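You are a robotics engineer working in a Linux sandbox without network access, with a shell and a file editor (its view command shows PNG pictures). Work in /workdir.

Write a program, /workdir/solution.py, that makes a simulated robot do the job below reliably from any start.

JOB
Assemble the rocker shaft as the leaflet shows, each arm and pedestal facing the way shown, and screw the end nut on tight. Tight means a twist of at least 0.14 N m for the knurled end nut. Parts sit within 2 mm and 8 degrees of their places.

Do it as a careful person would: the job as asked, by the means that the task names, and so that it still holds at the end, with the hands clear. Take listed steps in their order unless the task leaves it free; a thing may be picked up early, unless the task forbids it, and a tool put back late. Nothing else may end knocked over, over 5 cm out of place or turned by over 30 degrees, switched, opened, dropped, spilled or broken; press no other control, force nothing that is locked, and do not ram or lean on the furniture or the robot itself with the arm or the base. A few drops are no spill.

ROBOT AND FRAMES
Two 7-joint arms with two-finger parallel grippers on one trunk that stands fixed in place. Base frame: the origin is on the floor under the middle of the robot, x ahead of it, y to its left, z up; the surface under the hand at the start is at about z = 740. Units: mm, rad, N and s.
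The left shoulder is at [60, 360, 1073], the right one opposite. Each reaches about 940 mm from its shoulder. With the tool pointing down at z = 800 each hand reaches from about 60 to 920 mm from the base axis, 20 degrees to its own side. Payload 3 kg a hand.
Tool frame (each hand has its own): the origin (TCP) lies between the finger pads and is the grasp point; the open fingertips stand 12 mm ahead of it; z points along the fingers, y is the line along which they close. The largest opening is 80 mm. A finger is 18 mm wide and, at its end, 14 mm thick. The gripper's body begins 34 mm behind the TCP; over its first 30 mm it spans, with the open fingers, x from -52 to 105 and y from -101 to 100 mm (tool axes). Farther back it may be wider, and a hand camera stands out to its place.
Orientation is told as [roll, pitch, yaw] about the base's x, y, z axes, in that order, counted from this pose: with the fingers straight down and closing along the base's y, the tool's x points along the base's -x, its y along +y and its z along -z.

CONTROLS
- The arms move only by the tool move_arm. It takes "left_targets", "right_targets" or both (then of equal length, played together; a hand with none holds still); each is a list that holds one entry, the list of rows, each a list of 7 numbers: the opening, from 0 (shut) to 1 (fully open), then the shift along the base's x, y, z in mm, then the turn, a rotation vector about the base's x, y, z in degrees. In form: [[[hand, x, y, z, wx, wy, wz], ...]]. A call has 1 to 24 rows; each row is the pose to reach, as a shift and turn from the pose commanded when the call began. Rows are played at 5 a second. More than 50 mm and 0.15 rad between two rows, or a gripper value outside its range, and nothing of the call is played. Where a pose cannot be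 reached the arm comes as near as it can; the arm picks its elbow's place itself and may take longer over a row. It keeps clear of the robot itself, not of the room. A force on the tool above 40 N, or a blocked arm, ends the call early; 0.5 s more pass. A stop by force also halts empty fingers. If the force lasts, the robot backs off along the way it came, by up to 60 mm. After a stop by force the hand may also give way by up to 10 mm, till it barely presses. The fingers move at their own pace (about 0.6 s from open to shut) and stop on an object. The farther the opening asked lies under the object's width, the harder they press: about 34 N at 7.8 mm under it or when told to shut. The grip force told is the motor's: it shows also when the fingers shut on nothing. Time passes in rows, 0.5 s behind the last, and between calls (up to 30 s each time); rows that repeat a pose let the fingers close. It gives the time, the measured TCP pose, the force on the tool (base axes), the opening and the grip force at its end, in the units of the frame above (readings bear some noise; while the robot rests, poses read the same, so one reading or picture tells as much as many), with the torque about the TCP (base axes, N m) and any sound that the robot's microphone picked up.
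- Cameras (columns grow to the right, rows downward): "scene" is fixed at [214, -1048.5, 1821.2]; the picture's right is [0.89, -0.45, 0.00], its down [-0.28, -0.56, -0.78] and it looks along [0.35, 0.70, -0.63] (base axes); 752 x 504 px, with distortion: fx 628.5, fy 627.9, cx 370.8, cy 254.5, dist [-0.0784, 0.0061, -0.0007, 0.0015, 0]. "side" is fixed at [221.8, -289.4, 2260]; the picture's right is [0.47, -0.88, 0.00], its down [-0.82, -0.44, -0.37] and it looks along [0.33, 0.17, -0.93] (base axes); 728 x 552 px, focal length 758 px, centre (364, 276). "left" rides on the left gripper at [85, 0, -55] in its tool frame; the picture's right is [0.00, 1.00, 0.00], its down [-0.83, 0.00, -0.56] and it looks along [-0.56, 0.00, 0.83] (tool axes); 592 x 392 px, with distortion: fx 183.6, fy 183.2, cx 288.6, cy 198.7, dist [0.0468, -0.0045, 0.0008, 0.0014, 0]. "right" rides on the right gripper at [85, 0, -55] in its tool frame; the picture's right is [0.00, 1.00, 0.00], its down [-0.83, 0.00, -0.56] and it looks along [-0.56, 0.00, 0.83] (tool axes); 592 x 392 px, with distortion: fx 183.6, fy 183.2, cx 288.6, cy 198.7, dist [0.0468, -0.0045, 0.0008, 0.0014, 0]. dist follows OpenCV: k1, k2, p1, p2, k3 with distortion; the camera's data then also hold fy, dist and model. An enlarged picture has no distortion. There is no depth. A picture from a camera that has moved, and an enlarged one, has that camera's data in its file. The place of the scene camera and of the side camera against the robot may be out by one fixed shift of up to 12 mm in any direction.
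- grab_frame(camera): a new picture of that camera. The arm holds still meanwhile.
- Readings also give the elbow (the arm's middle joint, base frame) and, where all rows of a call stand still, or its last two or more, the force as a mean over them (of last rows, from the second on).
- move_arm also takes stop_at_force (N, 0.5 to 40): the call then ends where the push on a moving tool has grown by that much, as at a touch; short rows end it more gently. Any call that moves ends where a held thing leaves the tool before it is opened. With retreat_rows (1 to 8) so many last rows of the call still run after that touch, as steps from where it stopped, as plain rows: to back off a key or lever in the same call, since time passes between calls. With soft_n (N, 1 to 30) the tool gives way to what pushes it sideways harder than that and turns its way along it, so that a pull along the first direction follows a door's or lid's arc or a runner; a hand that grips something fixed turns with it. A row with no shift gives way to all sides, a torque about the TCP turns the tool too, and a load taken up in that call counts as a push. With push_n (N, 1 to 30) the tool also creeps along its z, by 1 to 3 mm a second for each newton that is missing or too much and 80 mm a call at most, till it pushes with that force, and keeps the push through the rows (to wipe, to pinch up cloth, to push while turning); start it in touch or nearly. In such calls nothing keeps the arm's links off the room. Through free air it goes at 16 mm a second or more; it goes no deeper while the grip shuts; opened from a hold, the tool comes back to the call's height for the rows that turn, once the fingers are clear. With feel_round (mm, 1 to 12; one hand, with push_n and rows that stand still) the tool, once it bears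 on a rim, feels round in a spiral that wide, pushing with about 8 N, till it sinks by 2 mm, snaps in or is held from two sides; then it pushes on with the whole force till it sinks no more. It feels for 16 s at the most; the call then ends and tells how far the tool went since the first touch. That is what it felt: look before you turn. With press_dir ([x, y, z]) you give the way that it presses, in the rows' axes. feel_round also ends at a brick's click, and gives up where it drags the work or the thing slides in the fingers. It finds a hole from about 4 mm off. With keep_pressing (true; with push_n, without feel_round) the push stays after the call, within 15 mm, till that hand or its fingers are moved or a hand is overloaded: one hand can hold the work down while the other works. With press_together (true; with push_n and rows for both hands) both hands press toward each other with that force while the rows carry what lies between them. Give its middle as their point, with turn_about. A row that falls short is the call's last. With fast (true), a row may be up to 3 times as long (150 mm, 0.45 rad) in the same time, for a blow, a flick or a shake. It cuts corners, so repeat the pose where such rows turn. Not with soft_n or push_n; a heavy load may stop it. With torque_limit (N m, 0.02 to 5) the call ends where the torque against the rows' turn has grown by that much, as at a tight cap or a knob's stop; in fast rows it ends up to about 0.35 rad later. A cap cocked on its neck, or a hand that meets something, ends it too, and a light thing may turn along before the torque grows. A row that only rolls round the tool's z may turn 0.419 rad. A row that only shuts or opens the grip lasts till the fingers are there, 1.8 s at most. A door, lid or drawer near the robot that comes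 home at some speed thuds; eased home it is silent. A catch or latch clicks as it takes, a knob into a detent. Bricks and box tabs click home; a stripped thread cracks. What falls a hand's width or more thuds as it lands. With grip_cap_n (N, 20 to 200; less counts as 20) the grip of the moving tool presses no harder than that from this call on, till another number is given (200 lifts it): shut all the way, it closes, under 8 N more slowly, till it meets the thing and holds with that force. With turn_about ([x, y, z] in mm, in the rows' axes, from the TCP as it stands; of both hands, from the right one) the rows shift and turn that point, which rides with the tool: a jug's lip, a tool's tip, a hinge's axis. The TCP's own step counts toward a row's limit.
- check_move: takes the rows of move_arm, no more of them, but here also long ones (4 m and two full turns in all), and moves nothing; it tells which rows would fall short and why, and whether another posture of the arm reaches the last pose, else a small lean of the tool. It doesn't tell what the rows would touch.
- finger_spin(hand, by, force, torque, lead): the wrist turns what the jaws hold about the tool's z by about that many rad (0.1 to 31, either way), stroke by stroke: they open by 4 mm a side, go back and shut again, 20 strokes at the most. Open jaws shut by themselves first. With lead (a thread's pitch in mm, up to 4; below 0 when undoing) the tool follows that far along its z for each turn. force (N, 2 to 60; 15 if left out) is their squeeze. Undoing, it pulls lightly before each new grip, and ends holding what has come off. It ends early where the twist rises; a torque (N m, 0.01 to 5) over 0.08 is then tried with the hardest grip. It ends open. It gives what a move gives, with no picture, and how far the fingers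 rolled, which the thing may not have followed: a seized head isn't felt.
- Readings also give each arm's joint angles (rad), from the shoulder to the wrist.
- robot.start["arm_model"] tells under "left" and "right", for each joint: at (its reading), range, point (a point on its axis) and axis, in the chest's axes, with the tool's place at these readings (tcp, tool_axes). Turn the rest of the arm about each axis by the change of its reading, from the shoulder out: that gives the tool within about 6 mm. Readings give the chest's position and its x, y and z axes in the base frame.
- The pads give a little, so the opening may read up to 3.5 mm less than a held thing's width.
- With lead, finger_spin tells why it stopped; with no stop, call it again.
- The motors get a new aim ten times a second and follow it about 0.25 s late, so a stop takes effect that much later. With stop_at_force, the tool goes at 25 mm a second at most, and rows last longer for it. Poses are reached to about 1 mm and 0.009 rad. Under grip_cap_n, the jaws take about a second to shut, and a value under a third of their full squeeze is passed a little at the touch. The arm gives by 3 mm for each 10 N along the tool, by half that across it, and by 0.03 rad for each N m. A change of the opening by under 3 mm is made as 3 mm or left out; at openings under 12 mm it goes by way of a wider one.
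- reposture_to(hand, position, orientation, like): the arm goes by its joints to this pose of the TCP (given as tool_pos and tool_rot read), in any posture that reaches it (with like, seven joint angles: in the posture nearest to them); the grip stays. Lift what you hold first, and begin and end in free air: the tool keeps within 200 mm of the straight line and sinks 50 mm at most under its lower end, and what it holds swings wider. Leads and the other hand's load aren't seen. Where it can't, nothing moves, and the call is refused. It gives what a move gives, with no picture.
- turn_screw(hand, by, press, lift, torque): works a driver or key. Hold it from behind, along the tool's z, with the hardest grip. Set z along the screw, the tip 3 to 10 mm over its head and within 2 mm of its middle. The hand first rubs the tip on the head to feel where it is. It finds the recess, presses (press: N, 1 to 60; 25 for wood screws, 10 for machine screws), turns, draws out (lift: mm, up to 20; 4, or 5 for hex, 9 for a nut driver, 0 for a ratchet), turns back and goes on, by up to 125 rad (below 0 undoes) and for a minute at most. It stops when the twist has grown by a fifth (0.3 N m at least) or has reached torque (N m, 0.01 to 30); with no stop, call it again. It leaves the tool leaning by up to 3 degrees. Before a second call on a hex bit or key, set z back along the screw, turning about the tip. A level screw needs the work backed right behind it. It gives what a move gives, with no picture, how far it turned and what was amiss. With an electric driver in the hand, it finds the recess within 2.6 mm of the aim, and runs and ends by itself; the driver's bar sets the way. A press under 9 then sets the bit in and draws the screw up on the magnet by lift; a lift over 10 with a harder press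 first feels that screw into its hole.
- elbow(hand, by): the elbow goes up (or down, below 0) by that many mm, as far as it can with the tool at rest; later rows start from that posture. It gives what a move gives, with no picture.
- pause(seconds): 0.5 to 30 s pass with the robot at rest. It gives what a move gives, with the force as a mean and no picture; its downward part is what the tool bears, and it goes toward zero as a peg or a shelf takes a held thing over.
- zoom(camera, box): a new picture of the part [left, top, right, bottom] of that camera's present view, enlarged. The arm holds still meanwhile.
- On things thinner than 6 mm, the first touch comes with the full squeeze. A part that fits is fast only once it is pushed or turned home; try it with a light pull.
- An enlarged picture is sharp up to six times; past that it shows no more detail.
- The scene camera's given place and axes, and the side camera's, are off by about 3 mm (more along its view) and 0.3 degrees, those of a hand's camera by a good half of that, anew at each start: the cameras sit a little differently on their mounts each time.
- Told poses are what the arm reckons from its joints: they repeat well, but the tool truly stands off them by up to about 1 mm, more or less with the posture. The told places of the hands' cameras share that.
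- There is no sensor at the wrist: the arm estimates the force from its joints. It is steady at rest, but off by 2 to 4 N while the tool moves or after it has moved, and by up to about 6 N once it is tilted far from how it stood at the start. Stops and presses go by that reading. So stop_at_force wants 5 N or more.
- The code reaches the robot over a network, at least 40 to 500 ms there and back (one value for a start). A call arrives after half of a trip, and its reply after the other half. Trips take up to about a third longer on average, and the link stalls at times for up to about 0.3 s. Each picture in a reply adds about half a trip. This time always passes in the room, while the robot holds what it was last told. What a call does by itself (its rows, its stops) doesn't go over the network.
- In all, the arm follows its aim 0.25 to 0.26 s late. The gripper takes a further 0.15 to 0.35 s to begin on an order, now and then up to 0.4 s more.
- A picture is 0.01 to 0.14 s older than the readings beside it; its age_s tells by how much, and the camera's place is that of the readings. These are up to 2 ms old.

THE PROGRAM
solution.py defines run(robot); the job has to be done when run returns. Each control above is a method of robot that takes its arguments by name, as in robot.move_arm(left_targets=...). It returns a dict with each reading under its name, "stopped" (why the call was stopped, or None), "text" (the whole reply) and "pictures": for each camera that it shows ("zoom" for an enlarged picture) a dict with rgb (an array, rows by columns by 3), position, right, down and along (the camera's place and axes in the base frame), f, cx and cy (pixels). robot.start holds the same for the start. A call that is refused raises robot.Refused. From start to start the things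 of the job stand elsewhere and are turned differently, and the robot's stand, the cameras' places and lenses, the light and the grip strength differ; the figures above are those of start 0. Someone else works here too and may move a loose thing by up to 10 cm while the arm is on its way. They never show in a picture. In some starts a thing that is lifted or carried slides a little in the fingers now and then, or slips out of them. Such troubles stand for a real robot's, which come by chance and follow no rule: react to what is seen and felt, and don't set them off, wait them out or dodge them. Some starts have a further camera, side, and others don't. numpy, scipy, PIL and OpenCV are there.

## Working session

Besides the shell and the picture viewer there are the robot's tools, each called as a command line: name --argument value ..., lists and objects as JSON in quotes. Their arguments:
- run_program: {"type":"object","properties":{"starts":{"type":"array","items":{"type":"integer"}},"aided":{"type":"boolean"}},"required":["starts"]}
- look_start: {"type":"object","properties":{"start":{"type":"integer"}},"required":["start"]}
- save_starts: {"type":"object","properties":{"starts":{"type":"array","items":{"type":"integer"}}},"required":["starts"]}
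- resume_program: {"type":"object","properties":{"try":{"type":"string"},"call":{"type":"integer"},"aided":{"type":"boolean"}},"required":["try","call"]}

Start 0 reads:
t: 0.0
left_tool_pos: [632.5, 144.6, 1181.0]
left_tool_rot: [0.0, 0.002, 0.0]
left_force: [0.0, 0.0, 0.0]
left_wrist_torque: [0.0, 0.0, 0.0]
left_gripper_width: 80.0
left_grip_force: 0.1
left_joint angles: [0.272, 0.159, 0.098, 1.583, -0.016, 1.401, 0.37]
left_elbow: [184.0, 317.1, 1371.9]
right_tool_pos: [494.5, -291.3, 1116.1]
right_tool_rot: [0.0, 0.0, 0.0]
right_force: [0.0, 0.0, 0.0]
right_wrist_torque: [0.0, 0.0, 0.0]
right_gripper_width: 80.0
right_grip_force: 0.1
right_joint angles: [0.07, -0.36, 0.08, 2.332, 0.03, 1.169, 0.131]
right_elbow: [25.0, -356.1, 1397.8]
chest position: [-0.1, -0.0, 1073.0]
chest axes: [[1.0, 0.0, 0.0], [0.0, 1.0, 0.0], [0.0, 0.0, 1.0]]
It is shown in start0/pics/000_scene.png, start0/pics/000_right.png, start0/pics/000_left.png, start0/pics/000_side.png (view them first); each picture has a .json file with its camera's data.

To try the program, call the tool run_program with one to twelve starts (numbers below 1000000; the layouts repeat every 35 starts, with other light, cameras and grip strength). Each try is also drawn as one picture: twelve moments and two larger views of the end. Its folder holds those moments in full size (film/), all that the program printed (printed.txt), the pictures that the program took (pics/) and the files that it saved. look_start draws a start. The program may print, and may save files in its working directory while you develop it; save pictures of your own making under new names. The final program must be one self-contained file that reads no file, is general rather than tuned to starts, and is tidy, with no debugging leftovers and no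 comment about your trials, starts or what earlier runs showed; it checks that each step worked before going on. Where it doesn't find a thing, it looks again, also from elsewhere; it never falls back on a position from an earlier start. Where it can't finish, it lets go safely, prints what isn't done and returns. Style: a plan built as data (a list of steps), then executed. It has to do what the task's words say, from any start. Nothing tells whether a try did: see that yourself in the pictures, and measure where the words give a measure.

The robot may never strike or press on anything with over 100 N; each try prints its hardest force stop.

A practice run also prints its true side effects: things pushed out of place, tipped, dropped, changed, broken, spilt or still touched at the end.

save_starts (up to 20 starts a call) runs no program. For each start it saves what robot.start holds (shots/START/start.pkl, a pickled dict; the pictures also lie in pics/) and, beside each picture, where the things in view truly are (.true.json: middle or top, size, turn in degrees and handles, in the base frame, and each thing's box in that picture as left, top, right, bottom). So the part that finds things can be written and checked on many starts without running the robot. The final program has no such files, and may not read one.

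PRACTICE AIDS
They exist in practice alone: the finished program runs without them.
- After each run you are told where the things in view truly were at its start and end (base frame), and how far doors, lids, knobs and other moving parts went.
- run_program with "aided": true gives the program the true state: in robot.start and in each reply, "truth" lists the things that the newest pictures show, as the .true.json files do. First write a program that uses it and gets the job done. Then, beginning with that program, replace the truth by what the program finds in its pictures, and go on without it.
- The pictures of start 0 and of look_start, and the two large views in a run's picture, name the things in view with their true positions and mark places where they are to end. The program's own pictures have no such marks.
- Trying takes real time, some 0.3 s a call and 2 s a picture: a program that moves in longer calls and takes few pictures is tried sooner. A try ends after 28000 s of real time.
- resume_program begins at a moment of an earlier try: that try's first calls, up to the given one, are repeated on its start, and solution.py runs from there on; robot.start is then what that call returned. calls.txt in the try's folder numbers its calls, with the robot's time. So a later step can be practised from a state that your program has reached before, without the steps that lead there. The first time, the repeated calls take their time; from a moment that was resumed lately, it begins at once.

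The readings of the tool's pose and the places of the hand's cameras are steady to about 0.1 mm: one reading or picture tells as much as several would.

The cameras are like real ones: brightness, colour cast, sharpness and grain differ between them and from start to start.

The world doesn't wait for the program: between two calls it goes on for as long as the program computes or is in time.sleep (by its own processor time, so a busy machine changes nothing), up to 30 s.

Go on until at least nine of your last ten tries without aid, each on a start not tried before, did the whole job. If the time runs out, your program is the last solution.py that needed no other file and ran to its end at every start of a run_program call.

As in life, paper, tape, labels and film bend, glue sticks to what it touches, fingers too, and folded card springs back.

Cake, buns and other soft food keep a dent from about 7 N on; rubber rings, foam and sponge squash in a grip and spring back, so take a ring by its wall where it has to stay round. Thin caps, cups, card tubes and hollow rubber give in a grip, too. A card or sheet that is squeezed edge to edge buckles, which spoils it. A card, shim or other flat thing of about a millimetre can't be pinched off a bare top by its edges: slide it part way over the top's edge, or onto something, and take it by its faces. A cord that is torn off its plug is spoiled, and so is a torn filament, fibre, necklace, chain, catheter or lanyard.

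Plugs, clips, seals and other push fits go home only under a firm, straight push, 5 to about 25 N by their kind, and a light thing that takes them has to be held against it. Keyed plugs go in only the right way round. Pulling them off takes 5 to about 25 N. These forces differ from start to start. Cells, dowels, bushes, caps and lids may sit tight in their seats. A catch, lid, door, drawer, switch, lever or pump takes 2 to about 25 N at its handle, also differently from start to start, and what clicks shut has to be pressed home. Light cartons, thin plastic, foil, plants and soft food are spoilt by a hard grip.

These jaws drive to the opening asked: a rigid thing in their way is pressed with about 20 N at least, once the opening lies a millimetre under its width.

```bash
cd /workdir; ls -laR . | head -50; for f in start0/pics/*.json; do echo $f; cat $f; echo; done; nproc; free -g; python3 -c "import cv2, scipy, numpy, PIL; print(cv2.__version__, scipy.__version__, numpy.__version__, PIL.__version__)"; python3 --version
```

```text
.:
total 16
drwxr-xr-x  4 agent agent 4096 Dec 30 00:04 .
drwxr-xr-x 22 root  root  4096 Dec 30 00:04 ..
drwxr-xr-x  2 agent agent 4096 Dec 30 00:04 pics
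drwxr-xr-x  3 agent agent 4096 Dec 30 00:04 start0

./pics:
total 8
drwxr-xr-x 2 agent agent 4096 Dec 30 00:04 .
drwxr-xr-x 4 agent agent 4096 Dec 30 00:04 ..

./start0:
total 12
drwxr-xr-x 3 agent agent 4096 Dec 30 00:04 .
drwxr-xr-x 4 agent agent 4096 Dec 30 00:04 ..
drwxr-xr-x 2 agent agent 4096 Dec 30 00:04 pics

./start0/pics:
total 1756
drwxr-xr-x 2 agent agent   4096 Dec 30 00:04 .
drwxr-xr-x 3 agent agent   4096 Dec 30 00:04 ..
-rw-r--r-- 1 agent agent    272 Jan  1  1970 000_left.json
-rw-r--r-- 1 agent agent 342451 Jan  1  1970 000_left.png
-rw-r--r-- 1 agent agent    274 Jan  1  1970 000_right.json
-rw-r--r-- 1 agent agent 304999 Jan  1  1970 000_right.png
-rw-r--r-- 1 agent agent    277 Jan  1  1970 000_scene.json
-rw-r--r-- 1 agent agent 485229 Jan  1  1970 000_scene.png
-rw-r--r-- 1 agent agent    196 Jan  1  1970 000_side.json
-rw-r--r-- 1 agent agent 632058 Jan  1  1970 000_side.png
start0/pics/000_left.json
{"position": [546.6, 143.9, 1236.1], "right": [-0.0005, 1.0, -0.0001], "down": [0.8276, 0.0005, 0.5613], "along": [0.5613, 0.0001, -0.8276], "f": 183.6, "cx": 288.6, "cy": 198.7, "fy": 183.2, "dist": [0.0468, -0.0045, 0.0008, 0.0014, 0], "model": "radial", "age_s": 0.104}
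start0/pics/000_right.json
{"position": [410.1, -290.3, 1171.6], "right": [-0.0004, 1.0, -0.0006], "down": [0.8275, 0.0007, 0.5615], "along": [0.5615, -0.0003, -0.8275], "f": 183.6, "cx": 288.6, "cy": 198.7, "fy": 183.2, "dist": [0.0468, -0.0045, 0.0008, 0.0014, 0], "model": "radial", "age_s": 0.116}
start0/pics/000_scene.json
{"position": [214.0, -1048.5, 1821.2], "right": [0.8948, -0.4464, 0.0], "down": [-0.2808, -0.5628, -0.7775], "along": [0.3471, 0.6957, -0.6289], "f": 628.5, "cx": 370.8, "cy": 254.5, "fy": 627.9, "dist": [-0.0784, 0.0061, -0.0007, 0.0015, 0], "model": "radial", "age_s": 0.118}
start0/pics/000_side.json
{"position": [221.8, -289.4, 2260.0], "right": [0.4714, -0.8819, 0.0], "down": [-0.8195, -0.438, -0.3695], "along": [0.3259, 0.1742, -0.9292], "f": 758.3, "cx": 364.0, "cy": 276.0, "age_s": 0.094}
2
               total        used        free      shared  buff/cache   available
Mem:               3           0           3           0           0           3
Swap:              0           0           0
4.12.0 1.16.1 2.3.5 12.3.0
Python 3.13.15
```

View /workdir/start0/pics/000_scene.png

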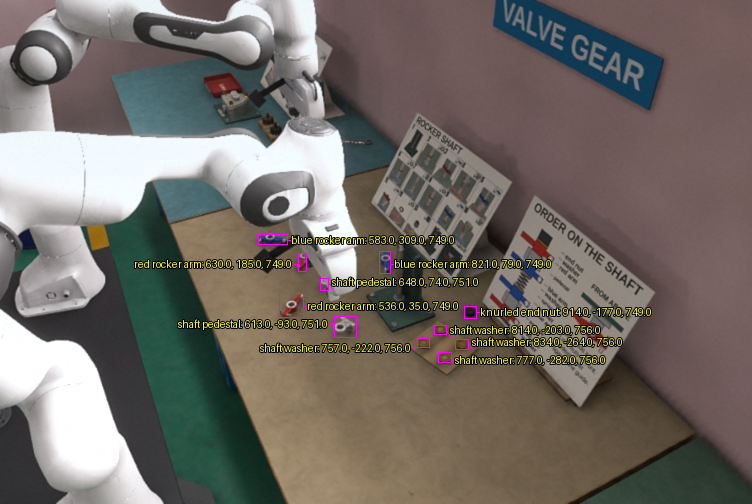

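View /workdir/start0/pics/000_side.png

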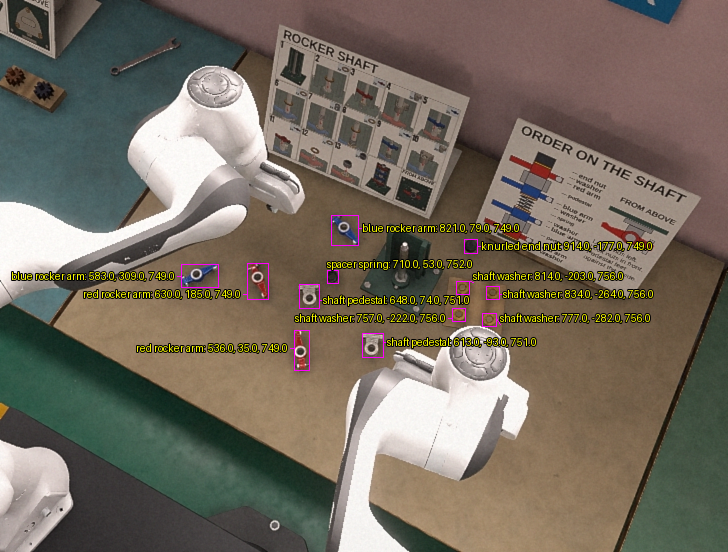

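View /workdir/start0/pics/000_left.png

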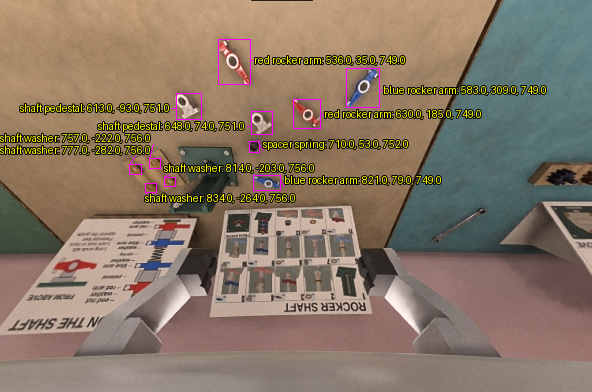

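View /workdir/start0/pics/000_right.png

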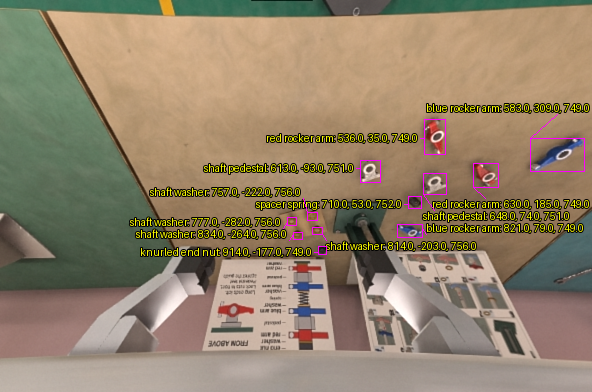

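save_starts --starts '[0,1,2,3,4,5,6,7,8,9,10,11,12,13,14,15,16,17,18,19]'

```text
shots/0: start.pkl, pics/000_scene.true.json, pics/000_right.true.json, pics/000_left.true.json, pics/000_side.true.json
shots/1: start.pkl, pics/000_scene.true.json, pics/000_right.true.json, pics/000_left.true.json, pics/000_side.true.json
shots/2: start.pkl, pics/000_scene.true.json, pics/000_right.true.json, pics/000_left.true.json, pics/000_side.true.json
shots/3: start.pkl, pics/000_scene.true.json, pics/000_right.true.json, pics/000_left.true.json, pics/000_side.true.json
shots/4: start.pkl, pics/000_scene.true.json, pics/000_right.true.json, pics/000_left.true.json, pics/000_side.true.json
shots/5: start.pkl, pics/000_scene.true.json, pics/000_right.true.json, pics/000_left.true.json, pics/000_side.true.json
shots/6: start.pkl, pics/000_scene.true.json, pics/000_right.true.json, pics/000_left.true.json, pics/000_side.true.json
shots/7: start.pkl, pics/000_scene.true.json, pics/000_right.true.json, pics/000_left.true.json, pics/000_side.true.json
shots/8: start.pkl, pics/000_scene.true.json, pics/000_right.true.json, pics/000_left.true.json, pics/000_side.true.json
shots/9: start.pkl, pics/000_scene.true.json, pics/000_right.true.json, pics/000_left.true.json, pics/000_side.true.json
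shots/10: start.pkl, pics/000_scene.true.json, pics/000_right.true.json, pics/000_left.true.json, pics/000_side.true.json
shots/11: start.pkl, pics/000_scene.true.json, pics/000_right.true.json, pics/000_left.true.json, pics/000_side.true.json
shots/12: start.pkl, pics/000_scene.true.json, pics/000_right.true.json, pics/000_left.true.json, pics/000_side.true.json
shots/13: start.pkl, pics/000_scene.true.json, pics/000_right.true.json, pics/000_left.true.json, pics/000_side.true.json
shots/14: start.pkl, pics/000_scene.true.json, pics/000_right.true.json, pics/000_left.true.json, pics/000_side.true.json
shots/15: start.pkl, pics/000_scene.true.json, pics/000_right.true.json, pics/000_left.true.json, pics/000_side.true.json
shots/16: start.pkl, pics/000_scene.true.json, pics/000_right.true.json, pics/000_left.true.json, pics/000_side.true.json
shots/17: start.pkl, pics/000_scene.true.json, pics/000_right.true.json, pics/000_left.true.json, pics/000_side.true.json
shots/18: start.pkl, pics/000_scene.true.json, pics/000_right.true.json, pics/000_left.true.json, pics/000_side.true.json
shots/19: start.pkl, pics/000_scene.true.json, pics/000_right.true.json, pics/000_left.true.json, pics/000_side.true.json
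```

```bash
cd /workdir; ls -R shots/0 shots/1; cat shots/0/pics/000_side.true.json; echo; python3 -c "
import pickle
d=pickle.load(open('shots/0/start.pkl','rb'))
for k,v in d.items():
    if k=='pictures':
        for c,p in v.items(): print(c,{a:(b if a!='rgb' else b.shape) for a,b in p.items()})
    else: print(k,repr(v))
"
```

```text
shots/0:
pics
start.pkl

shots/0/pics:
000_left.json
000_left.png
000_left.true.json
000_right.json
000_right.png
000_right.true.json
000_scene.json
000_scene.png
000_scene.true.json
000_side.json
000_side.png
000_side.true.json

shots/1:
pics
start.pkl

shots/1/pics:
000_left.json
000_left.png
000_left.true.json
000_right.json
000_right.png
000_right.true.json
000_scene.json
000_scene.png
000_scene.true.json
000_side.json
000_side.png
000_side.true.json
{"time_s": 0.0, "things": [{"name": "shaft washer", "centre": [834.0, -264.0, 756.0], "size": [28.0, 28.0, 3.0], "yaw": -80.0, "tilt": 0, "foot_top_z": [755.0, 758.0], "box": [486, 286, 499, 299]}, {"name": "red rocker arm", "centre": [630.0, 185.0, 749.0], "size": [80.0, 30.0, 18.0], "yaw": 54.0, "tilt": 0, "foot_top_z": [740.0, 758.0], "box": [247, 263, 268, 299]}, {"name": "shaft pedestal", "centre": [648.0, 74.0, 751.0], "size": [42.0, 44.0, 22.0], "yaw": -56.0, "tilt": 0, "foot_top_z": [740.0, 762.0], "box": [299, 284, 319, 308]}, {"name": "blue rocker arm", "centre": [583.0, 309.0, 749.0], "size": [80.0, 30.0, 18.0], "yaw": 149.0, "tilt": 0, "foot_top_z": [740.0, 758.0], "box": [181, 264, 218, 287]}, {"name": "shaft washer", "centre": [814.0, -203.0, 756.0], "size": [28.0, 28.0, 3.0], "yaw": -69.0, "tilt": 0, "foot_top_z": [755.0, 758.0], "box": [456, 281, 469, 294]}, {"name": "spacer spring", "centre": [710.0, 53.0, 752.0], "size": [23.0, 23.0, 24.0], "yaw": 49.0, "tilt": 0, "foot_top_z":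 [740.0, 764.0], "box": [327, 270, 338, 283]}, {"name": "shaft washer", "centre": [777.0, -282.0, 756.0], "size": [28.0, 28.0, 3.0], "yaw": -72.0, "tilt": 0, "foot_top_z": [755.0, 758.0], "box": [482, 313, 496, 326]}, {"name": "blue rocker arm", "centre": [821.0, 79.0, 749.0], "size": [80.0, 30.0, 18.0], "yaw": 70.0, "tilt": 0, "foot_top_z": [740.0, 758.0], "box": [331, 215, 358, 245]}, {"name": "shaft pedestal", "centre": [613.0, -93.0, 751.0], "size": [42.0, 44.0, 22.0], "yaw": -67.0, "tilt": 0, "foot_top_z": [740.0, 762.0], "box": [362, 333, 383, 357]}, {"name": "red rocker arm", "centre": [536.0, 35.0, 749.0], "size": [80.0, 30.0, 18.0], "yaw": -141.0, "tilt": 0, "foot_top_z": [740.0, 758.0], "box": [294, 330, 309, 370]}, {"name": "shaft washer", "centre": [757.0, -222.0, 756.0], "size": [28.0, 28.0, 3.0], "yaw": -78.0, "tilt": 0, "foot_top_z": [755.0, 758.0], "box": [452, 308, 465, 321]}, {"name": "knurled end nut", "centre": [914.0, -177.0, 749.0], "size": [26.0, 26.0, 18.0], "yaw": 140.0, "tilt": 0, "foot_top_z": [740.0, 758.0], "box": [464, 239, 477, 253]}]}
stopped None
text 't: 0.0\nleft_tool_pos: [632.5, 144.6, 1181.0]\nleft_tool_rot: [0.0, 0.002, 0.0]\nleft_force: [0.0, 0.0, 0.0]\nleft_wrist_torque: [0.0, 0.0, 0.0]\nleft_gripper_width: 80.0\nleft_grip_force: 0.1\nleft_joint angles: [0.272, 0.159, 0.098, 1.583, -0.016, 1.401, 0.37]\nleft_elbow: [184.0, 317.1, 1371.9]\nright_tool_pos: [494.5, -291.3, 1116.1]\nright_tool_rot: [0.0, 0.0, 0.0]\nright_force: [0.0, 0.0, 0.0]\nright_wrist_torque: [0.0, 0.0, 0.0]\nright_gripper_width: 80.0\nright_grip_force: 0.1\nright_joint angles: [0.07, -0.36, 0.08, 2.332, 0.03, 1.169, 0.131]\nright_elbow: [25.0, -356.1, 1397.8]\nchest position: [-0.1, -0.0, 1073.0]\nchest axes: [[1.0, 0.0, 0.0], [0.0, 1.0, 0.0], [0.0, 0.0, 1.0]]'
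t 0.0
left_tool_pos [632.5, 144.6, 1181.0]
left_tool_rot [0.0, 0.002, 0.0]
left_force [0.0, 0.0, 0.0]
left_wrist_torque [0.0, 0.0, 0.0]
left_gripper_width 80.0
left_grip_force 0.1
left_joint angles [0.272, 0.159, 0.098, 1.583, -0.016, 1.401, 0.37]
left_elbow [184.0, 317.1, 1371.9]
right_tool_pos [494.5, -291.3, 1116.1]
right_tool_rot [0.0, 0.0, 0.0]
right_force [0.0, 0.0, 0.0]
right_wrist_torque [0.0, 0.0, 0.0]
right_gripper_width 80.0
right_grip_force 0.1
right_joint angles [0.07, -0.36, 0.08, 2.332, 0.03, 1.169, 0.131]
right_elbow [25.0, -356.1, 1397.8]
chest position [-0.1, -0.0, 1073.0]
chest axes [[1.0, 0.0, 0.0], [0.0, 1.0, 0.0], [0.0, 0.0, 1.0]]
scene {'position': array([  214. , -1048.5,  1821.2]), 'right': array([ 0.8948, -0.4464,  0.    ]), 'down': array([-0.2808, -0.5628, -0.7775]), 'along': array([ 0.3471,  0.6957, -0.6289]), 'f': 628.5, 'cx': 370.8, 'cy': 254.5, 'fy': 627.9, 'dist': array([-0.0784,  0.0061, -0.0007,  0.0015,  0.    ]), 'model': 'radial', 'age_s': 0.118, 'rgb': (504, 752, 3)}
right {'position': array([ 410.1, -290.3, 1171.6]), 'right': array([-4.e-04,  1.e+00, -6.e-04]), 'down': array([8.275e-01, 7.000e-04, 5.615e-01]), 'along': array([ 5.615e-01, -3.000e-04, -8.275e-01]), 'f': 183.6, 'cx': 288.6, 'cy': 198.7, 'fy': 183.2, 'dist': array([ 0.0468, -0.0045,  0.0008,  0.0014,  0.    ]), 'model': 'radial', 'age_s': 0.116, 'rgb': (392, 592, 3)}
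left {'position': array([ 546.6,  143.9, 1236.1]), 'right': array([-5.e-04,  1.e+00, -1.e-04]), 'down': array([8.276e-01, 5.000e-04, 5.613e-01]), 'along': array([ 5.613e-01,  1.000e-04, -8.276e-01]), 'f': 183.6, 'cx': 288.6, 'cy': 198.7, 'fy': 183.2, 'dist': array([ 0.0468, -0.0045,  0.0008,  0.0014,  0.    ]), 'model': 'radial', 'age_s': 0.104, 'rgb': (392, 592, 3)}
side {'position': array([ 221.8, -289.4, 2260. ]), 'right': array([ 0.4714, -0.8819,  0.    ]), 'down': array([-0.8195, -0.438 , -0.3695]), 'along': array([ 0.3259,  0.1742, -0.9292]), 'f': 758.3, 'cx': 364.0, 'cy': 276.0, 'age_s': 0.094, 'rgb': (552, 728, 3)}
arm_model {'left': {'at': [0.2714, 0.15952, 0.09721, 1.58232, -0.01571, 1.40167, 0.37036], 'range': [[-2.86234, 2.86234], [-1.72788, 1.72788], [-2.86234, 2.86234], [0.10472, 3.03687], [-2.86234, 2.86234], [-0.57596, 3.12414], [-3.64774, 2.07694]], 'point': [[60.0, 360.0, 0.0], [60.0, 360.0, 0.0], [108.3, 346.5, 312.0], [184.3, 317.1, 299.0], [550.6, 176.3, 315.2], [550.6, 176.3, 315.2], [632.5, 144.5, 208.1]], 'axis': [[0.0, 0.0, -1.0], [0.2681, 0.9634, 0.0], [-0.153, 0.0426, -0.9873], [0.3592, 0.9331, -0.0154], [-0.9188, 0.3565, 0.1693], [0.3617, 0.9323, 0.0], [0.0009, -0.0003, 1.0]], 'slides': [False, False, False, False, False, False, False], 'tcp': [632.5, 144.6, 108.1], 'tool_axes': [[-1.0, -0.0001, 0.0009], [-0.0001, 1.0, 0.0003], [-0.0009, 0.0003, -1.0]]}, 'right': {'at': [0.06912, -0.35936, 0.07959, 2.33159, 0.03019, 1.16885, 0.1316], 'range': [[-2.86234, 2.86234], [-1.72788, 1.72788], [-2.86234, 2.86234], [0.10472, 3.03687], [-2.86234, 2.86234], [-0.57596, 3.12414], [-3.64774, 2.07694]], 'point': [[60.0, -360.0, 0.0], [60.0, -360.0, 0.0], [-50.9, -367.7, 295.8], [25.5, -355.8, 324.7], [407.5, -302.7, 250.2], [407.5, -302.7, 250.2], [494.6, -291.2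, 143.2]], 'axis': [[0.0, 0.0, 1.0], [-0.069, 0.9976, 0.0], [-0.3508, -0.0243, 0.9361], [-0.1429, 0.9893, -0.0279], [0.9122, 0.1207, -0.3916], [-0.1313, 0.9914, -0.0001], [-0.0005, -0.0002, -1.0]], 'slides': [False, False, False, False, False, False, False], 'tcp': [494.6, -291.2, 43.2], 'tool_axes': [[-1.0, -0.0001, 0.0005], [-0.0001, 1.0, -0.0002], [-0.0005, -0.0002, -1.0]]}}
```

save_starts --starts '[20,21,22,23,24,25,26,27,28,29,30,31,32,33,34]'

```text
shots/20: start.pkl, pics/000_scene.true.json, pics/000_right.true.json, pics/000_left.true.json, pics/000_side.true.json
shots/21: start.pkl, pics/000_scene.true.json, pics/000_right.true.json, pics/000_left.true.json, pics/000_side.true.json
shots/22: start.pkl, pics/000_scene.true.json, pics/000_right.true.json, pics/000_left.true.json, pics/000_side.true.json
shots/23: start.pkl, pics/000_scene.true.json, pics/000_right.true.json, pics/000_left.true.json, pics/000_side.true.json
shots/24: start.pkl, pics/000_scene.true.json, pics/000_right.true.json, pics/000_left.true.json, pics/000_side.true.json
shots/25: start.pkl, pics/000_scene.true.json, pics/000_right.true.json, pics/000_left.true.json, pics/000_side.true.json
shots/26: start.pkl, pics/000_scene.true.json, pics/000_right.true.json, pics/000_left.true.json, pics/000_side.true.json
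shots/27: start.pkl, pics/000_scene.true.json, pics/000_right.true.json, pics/000_left.true.json, pics/000_side.true.json
shots/28: start.pkl, pics/000_scene.true.json, pics/000_right.true.json, pics/000_left.true.json, pics/000_side.true.json
shots/29: start.pkl, pics/000_scene.true.json, pics/000_right.true.json, pics/000_left.true.json, pics/000_side.true.json
shots/30: start.pkl, pics/000_scene.true.json, pics/000_right.true.json, pics/000_left.true.json, pics/000_side.true.json
shots/31: start.pkl, pics/000_scene.true.json, pics/000_right.true.json, pics/000_left.true.json, pics/000_side.true.json
shots/32: start.pkl, pics/000_scene.true.json, pics/000_right.true.json, pics/000_left.true.json, pics/000_side.true.json
shots/33: start.pkl, pics/000_scene.true.json, pics/000_right.true.json, pics/000_left.true.json, pics/000_side.true.json
shots/34: start.pkl, pics/000_scene.true.json, pics/000_right.true.json, pics/000_left.true.json, pics/000_side.true.json
```

```bash
cd /workdir; mkdir -p dev; cat > dev/sheet.py <<'E'
import sys, numpy as np
from PIL import Image, ImageDraw
def sheet(files, out, cols=3, w=660, labels=None):
    ims=[Image.open(f).convert('RGB') if isinstance(f,str) else Image.fromarray(f) for f in files]
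    h=max(int(i.height*w/i.width) for i in ims)
    rows=(len(ims)+cols-1)//cols
    S=Image.new('RGB',(cols*w,rows*h))
    for k,i in enumerate(ims):
        j=i.resize((w,int(i.height*w/i.width)),Image.LANCZOS)
        ImageDraw.Draw(j).text((3,3),str(labels[k] if labels else (files[k] if isinstance(files[k],str) else k)),fill=(255,255,0))
        S.paste(j,((k%cols)*w,(k//cols)*h))
    S.save(out)
if __name__=='__main__':
    sheet(sys.argv[4:],sys.argv[1],int(sys.argv[2]),int(sys.argv[3]))
E
python3 dev/sheet.py dev/a.png 3 660 $(for i in 1 2 3 4 5 6 7 8 9; do echo shots/$i/pics/000_scene.png; done)
python3 - <<'E'
import json,glob,pickle,numpy as np
for s in range(35):
    T={}
    for f in glob.glob(f'shots/{s}/pics/*.true.json'):
        for t in json.load(open(f))['things']:
            T[(t['name'],tuple(t['centre']))]=t
    d=pickle.load(open(f'shots/{s}/start.pkl','rb'))
    print(s,len(T),list(d['pictures']),d['left_tool_pos'],d['right_tool_pos'],d['chest position'],np.round(d['scene']['position']),np.round(d['side']['position']) if 'side' in d else None)
    print('   ',' '.join(f"{t['name'].split()[0][:3]+t['name'].split()[-1][:3]}({t['centre'][0]:.0f},{t['centre'][1]:.0f},{t['centre'][2]:.0f},{t['yaw']:.0f})" for k,t in sorted(T.items())))
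    print('   ',{(t['name'],tuple(t['size']),t['tilt']) for t in T.values()} if s<4 else '')
E
```

```text
Traceback (most recent call last):
  File "<stdin>", line 8, in <module>
KeyError: 'scene'
```

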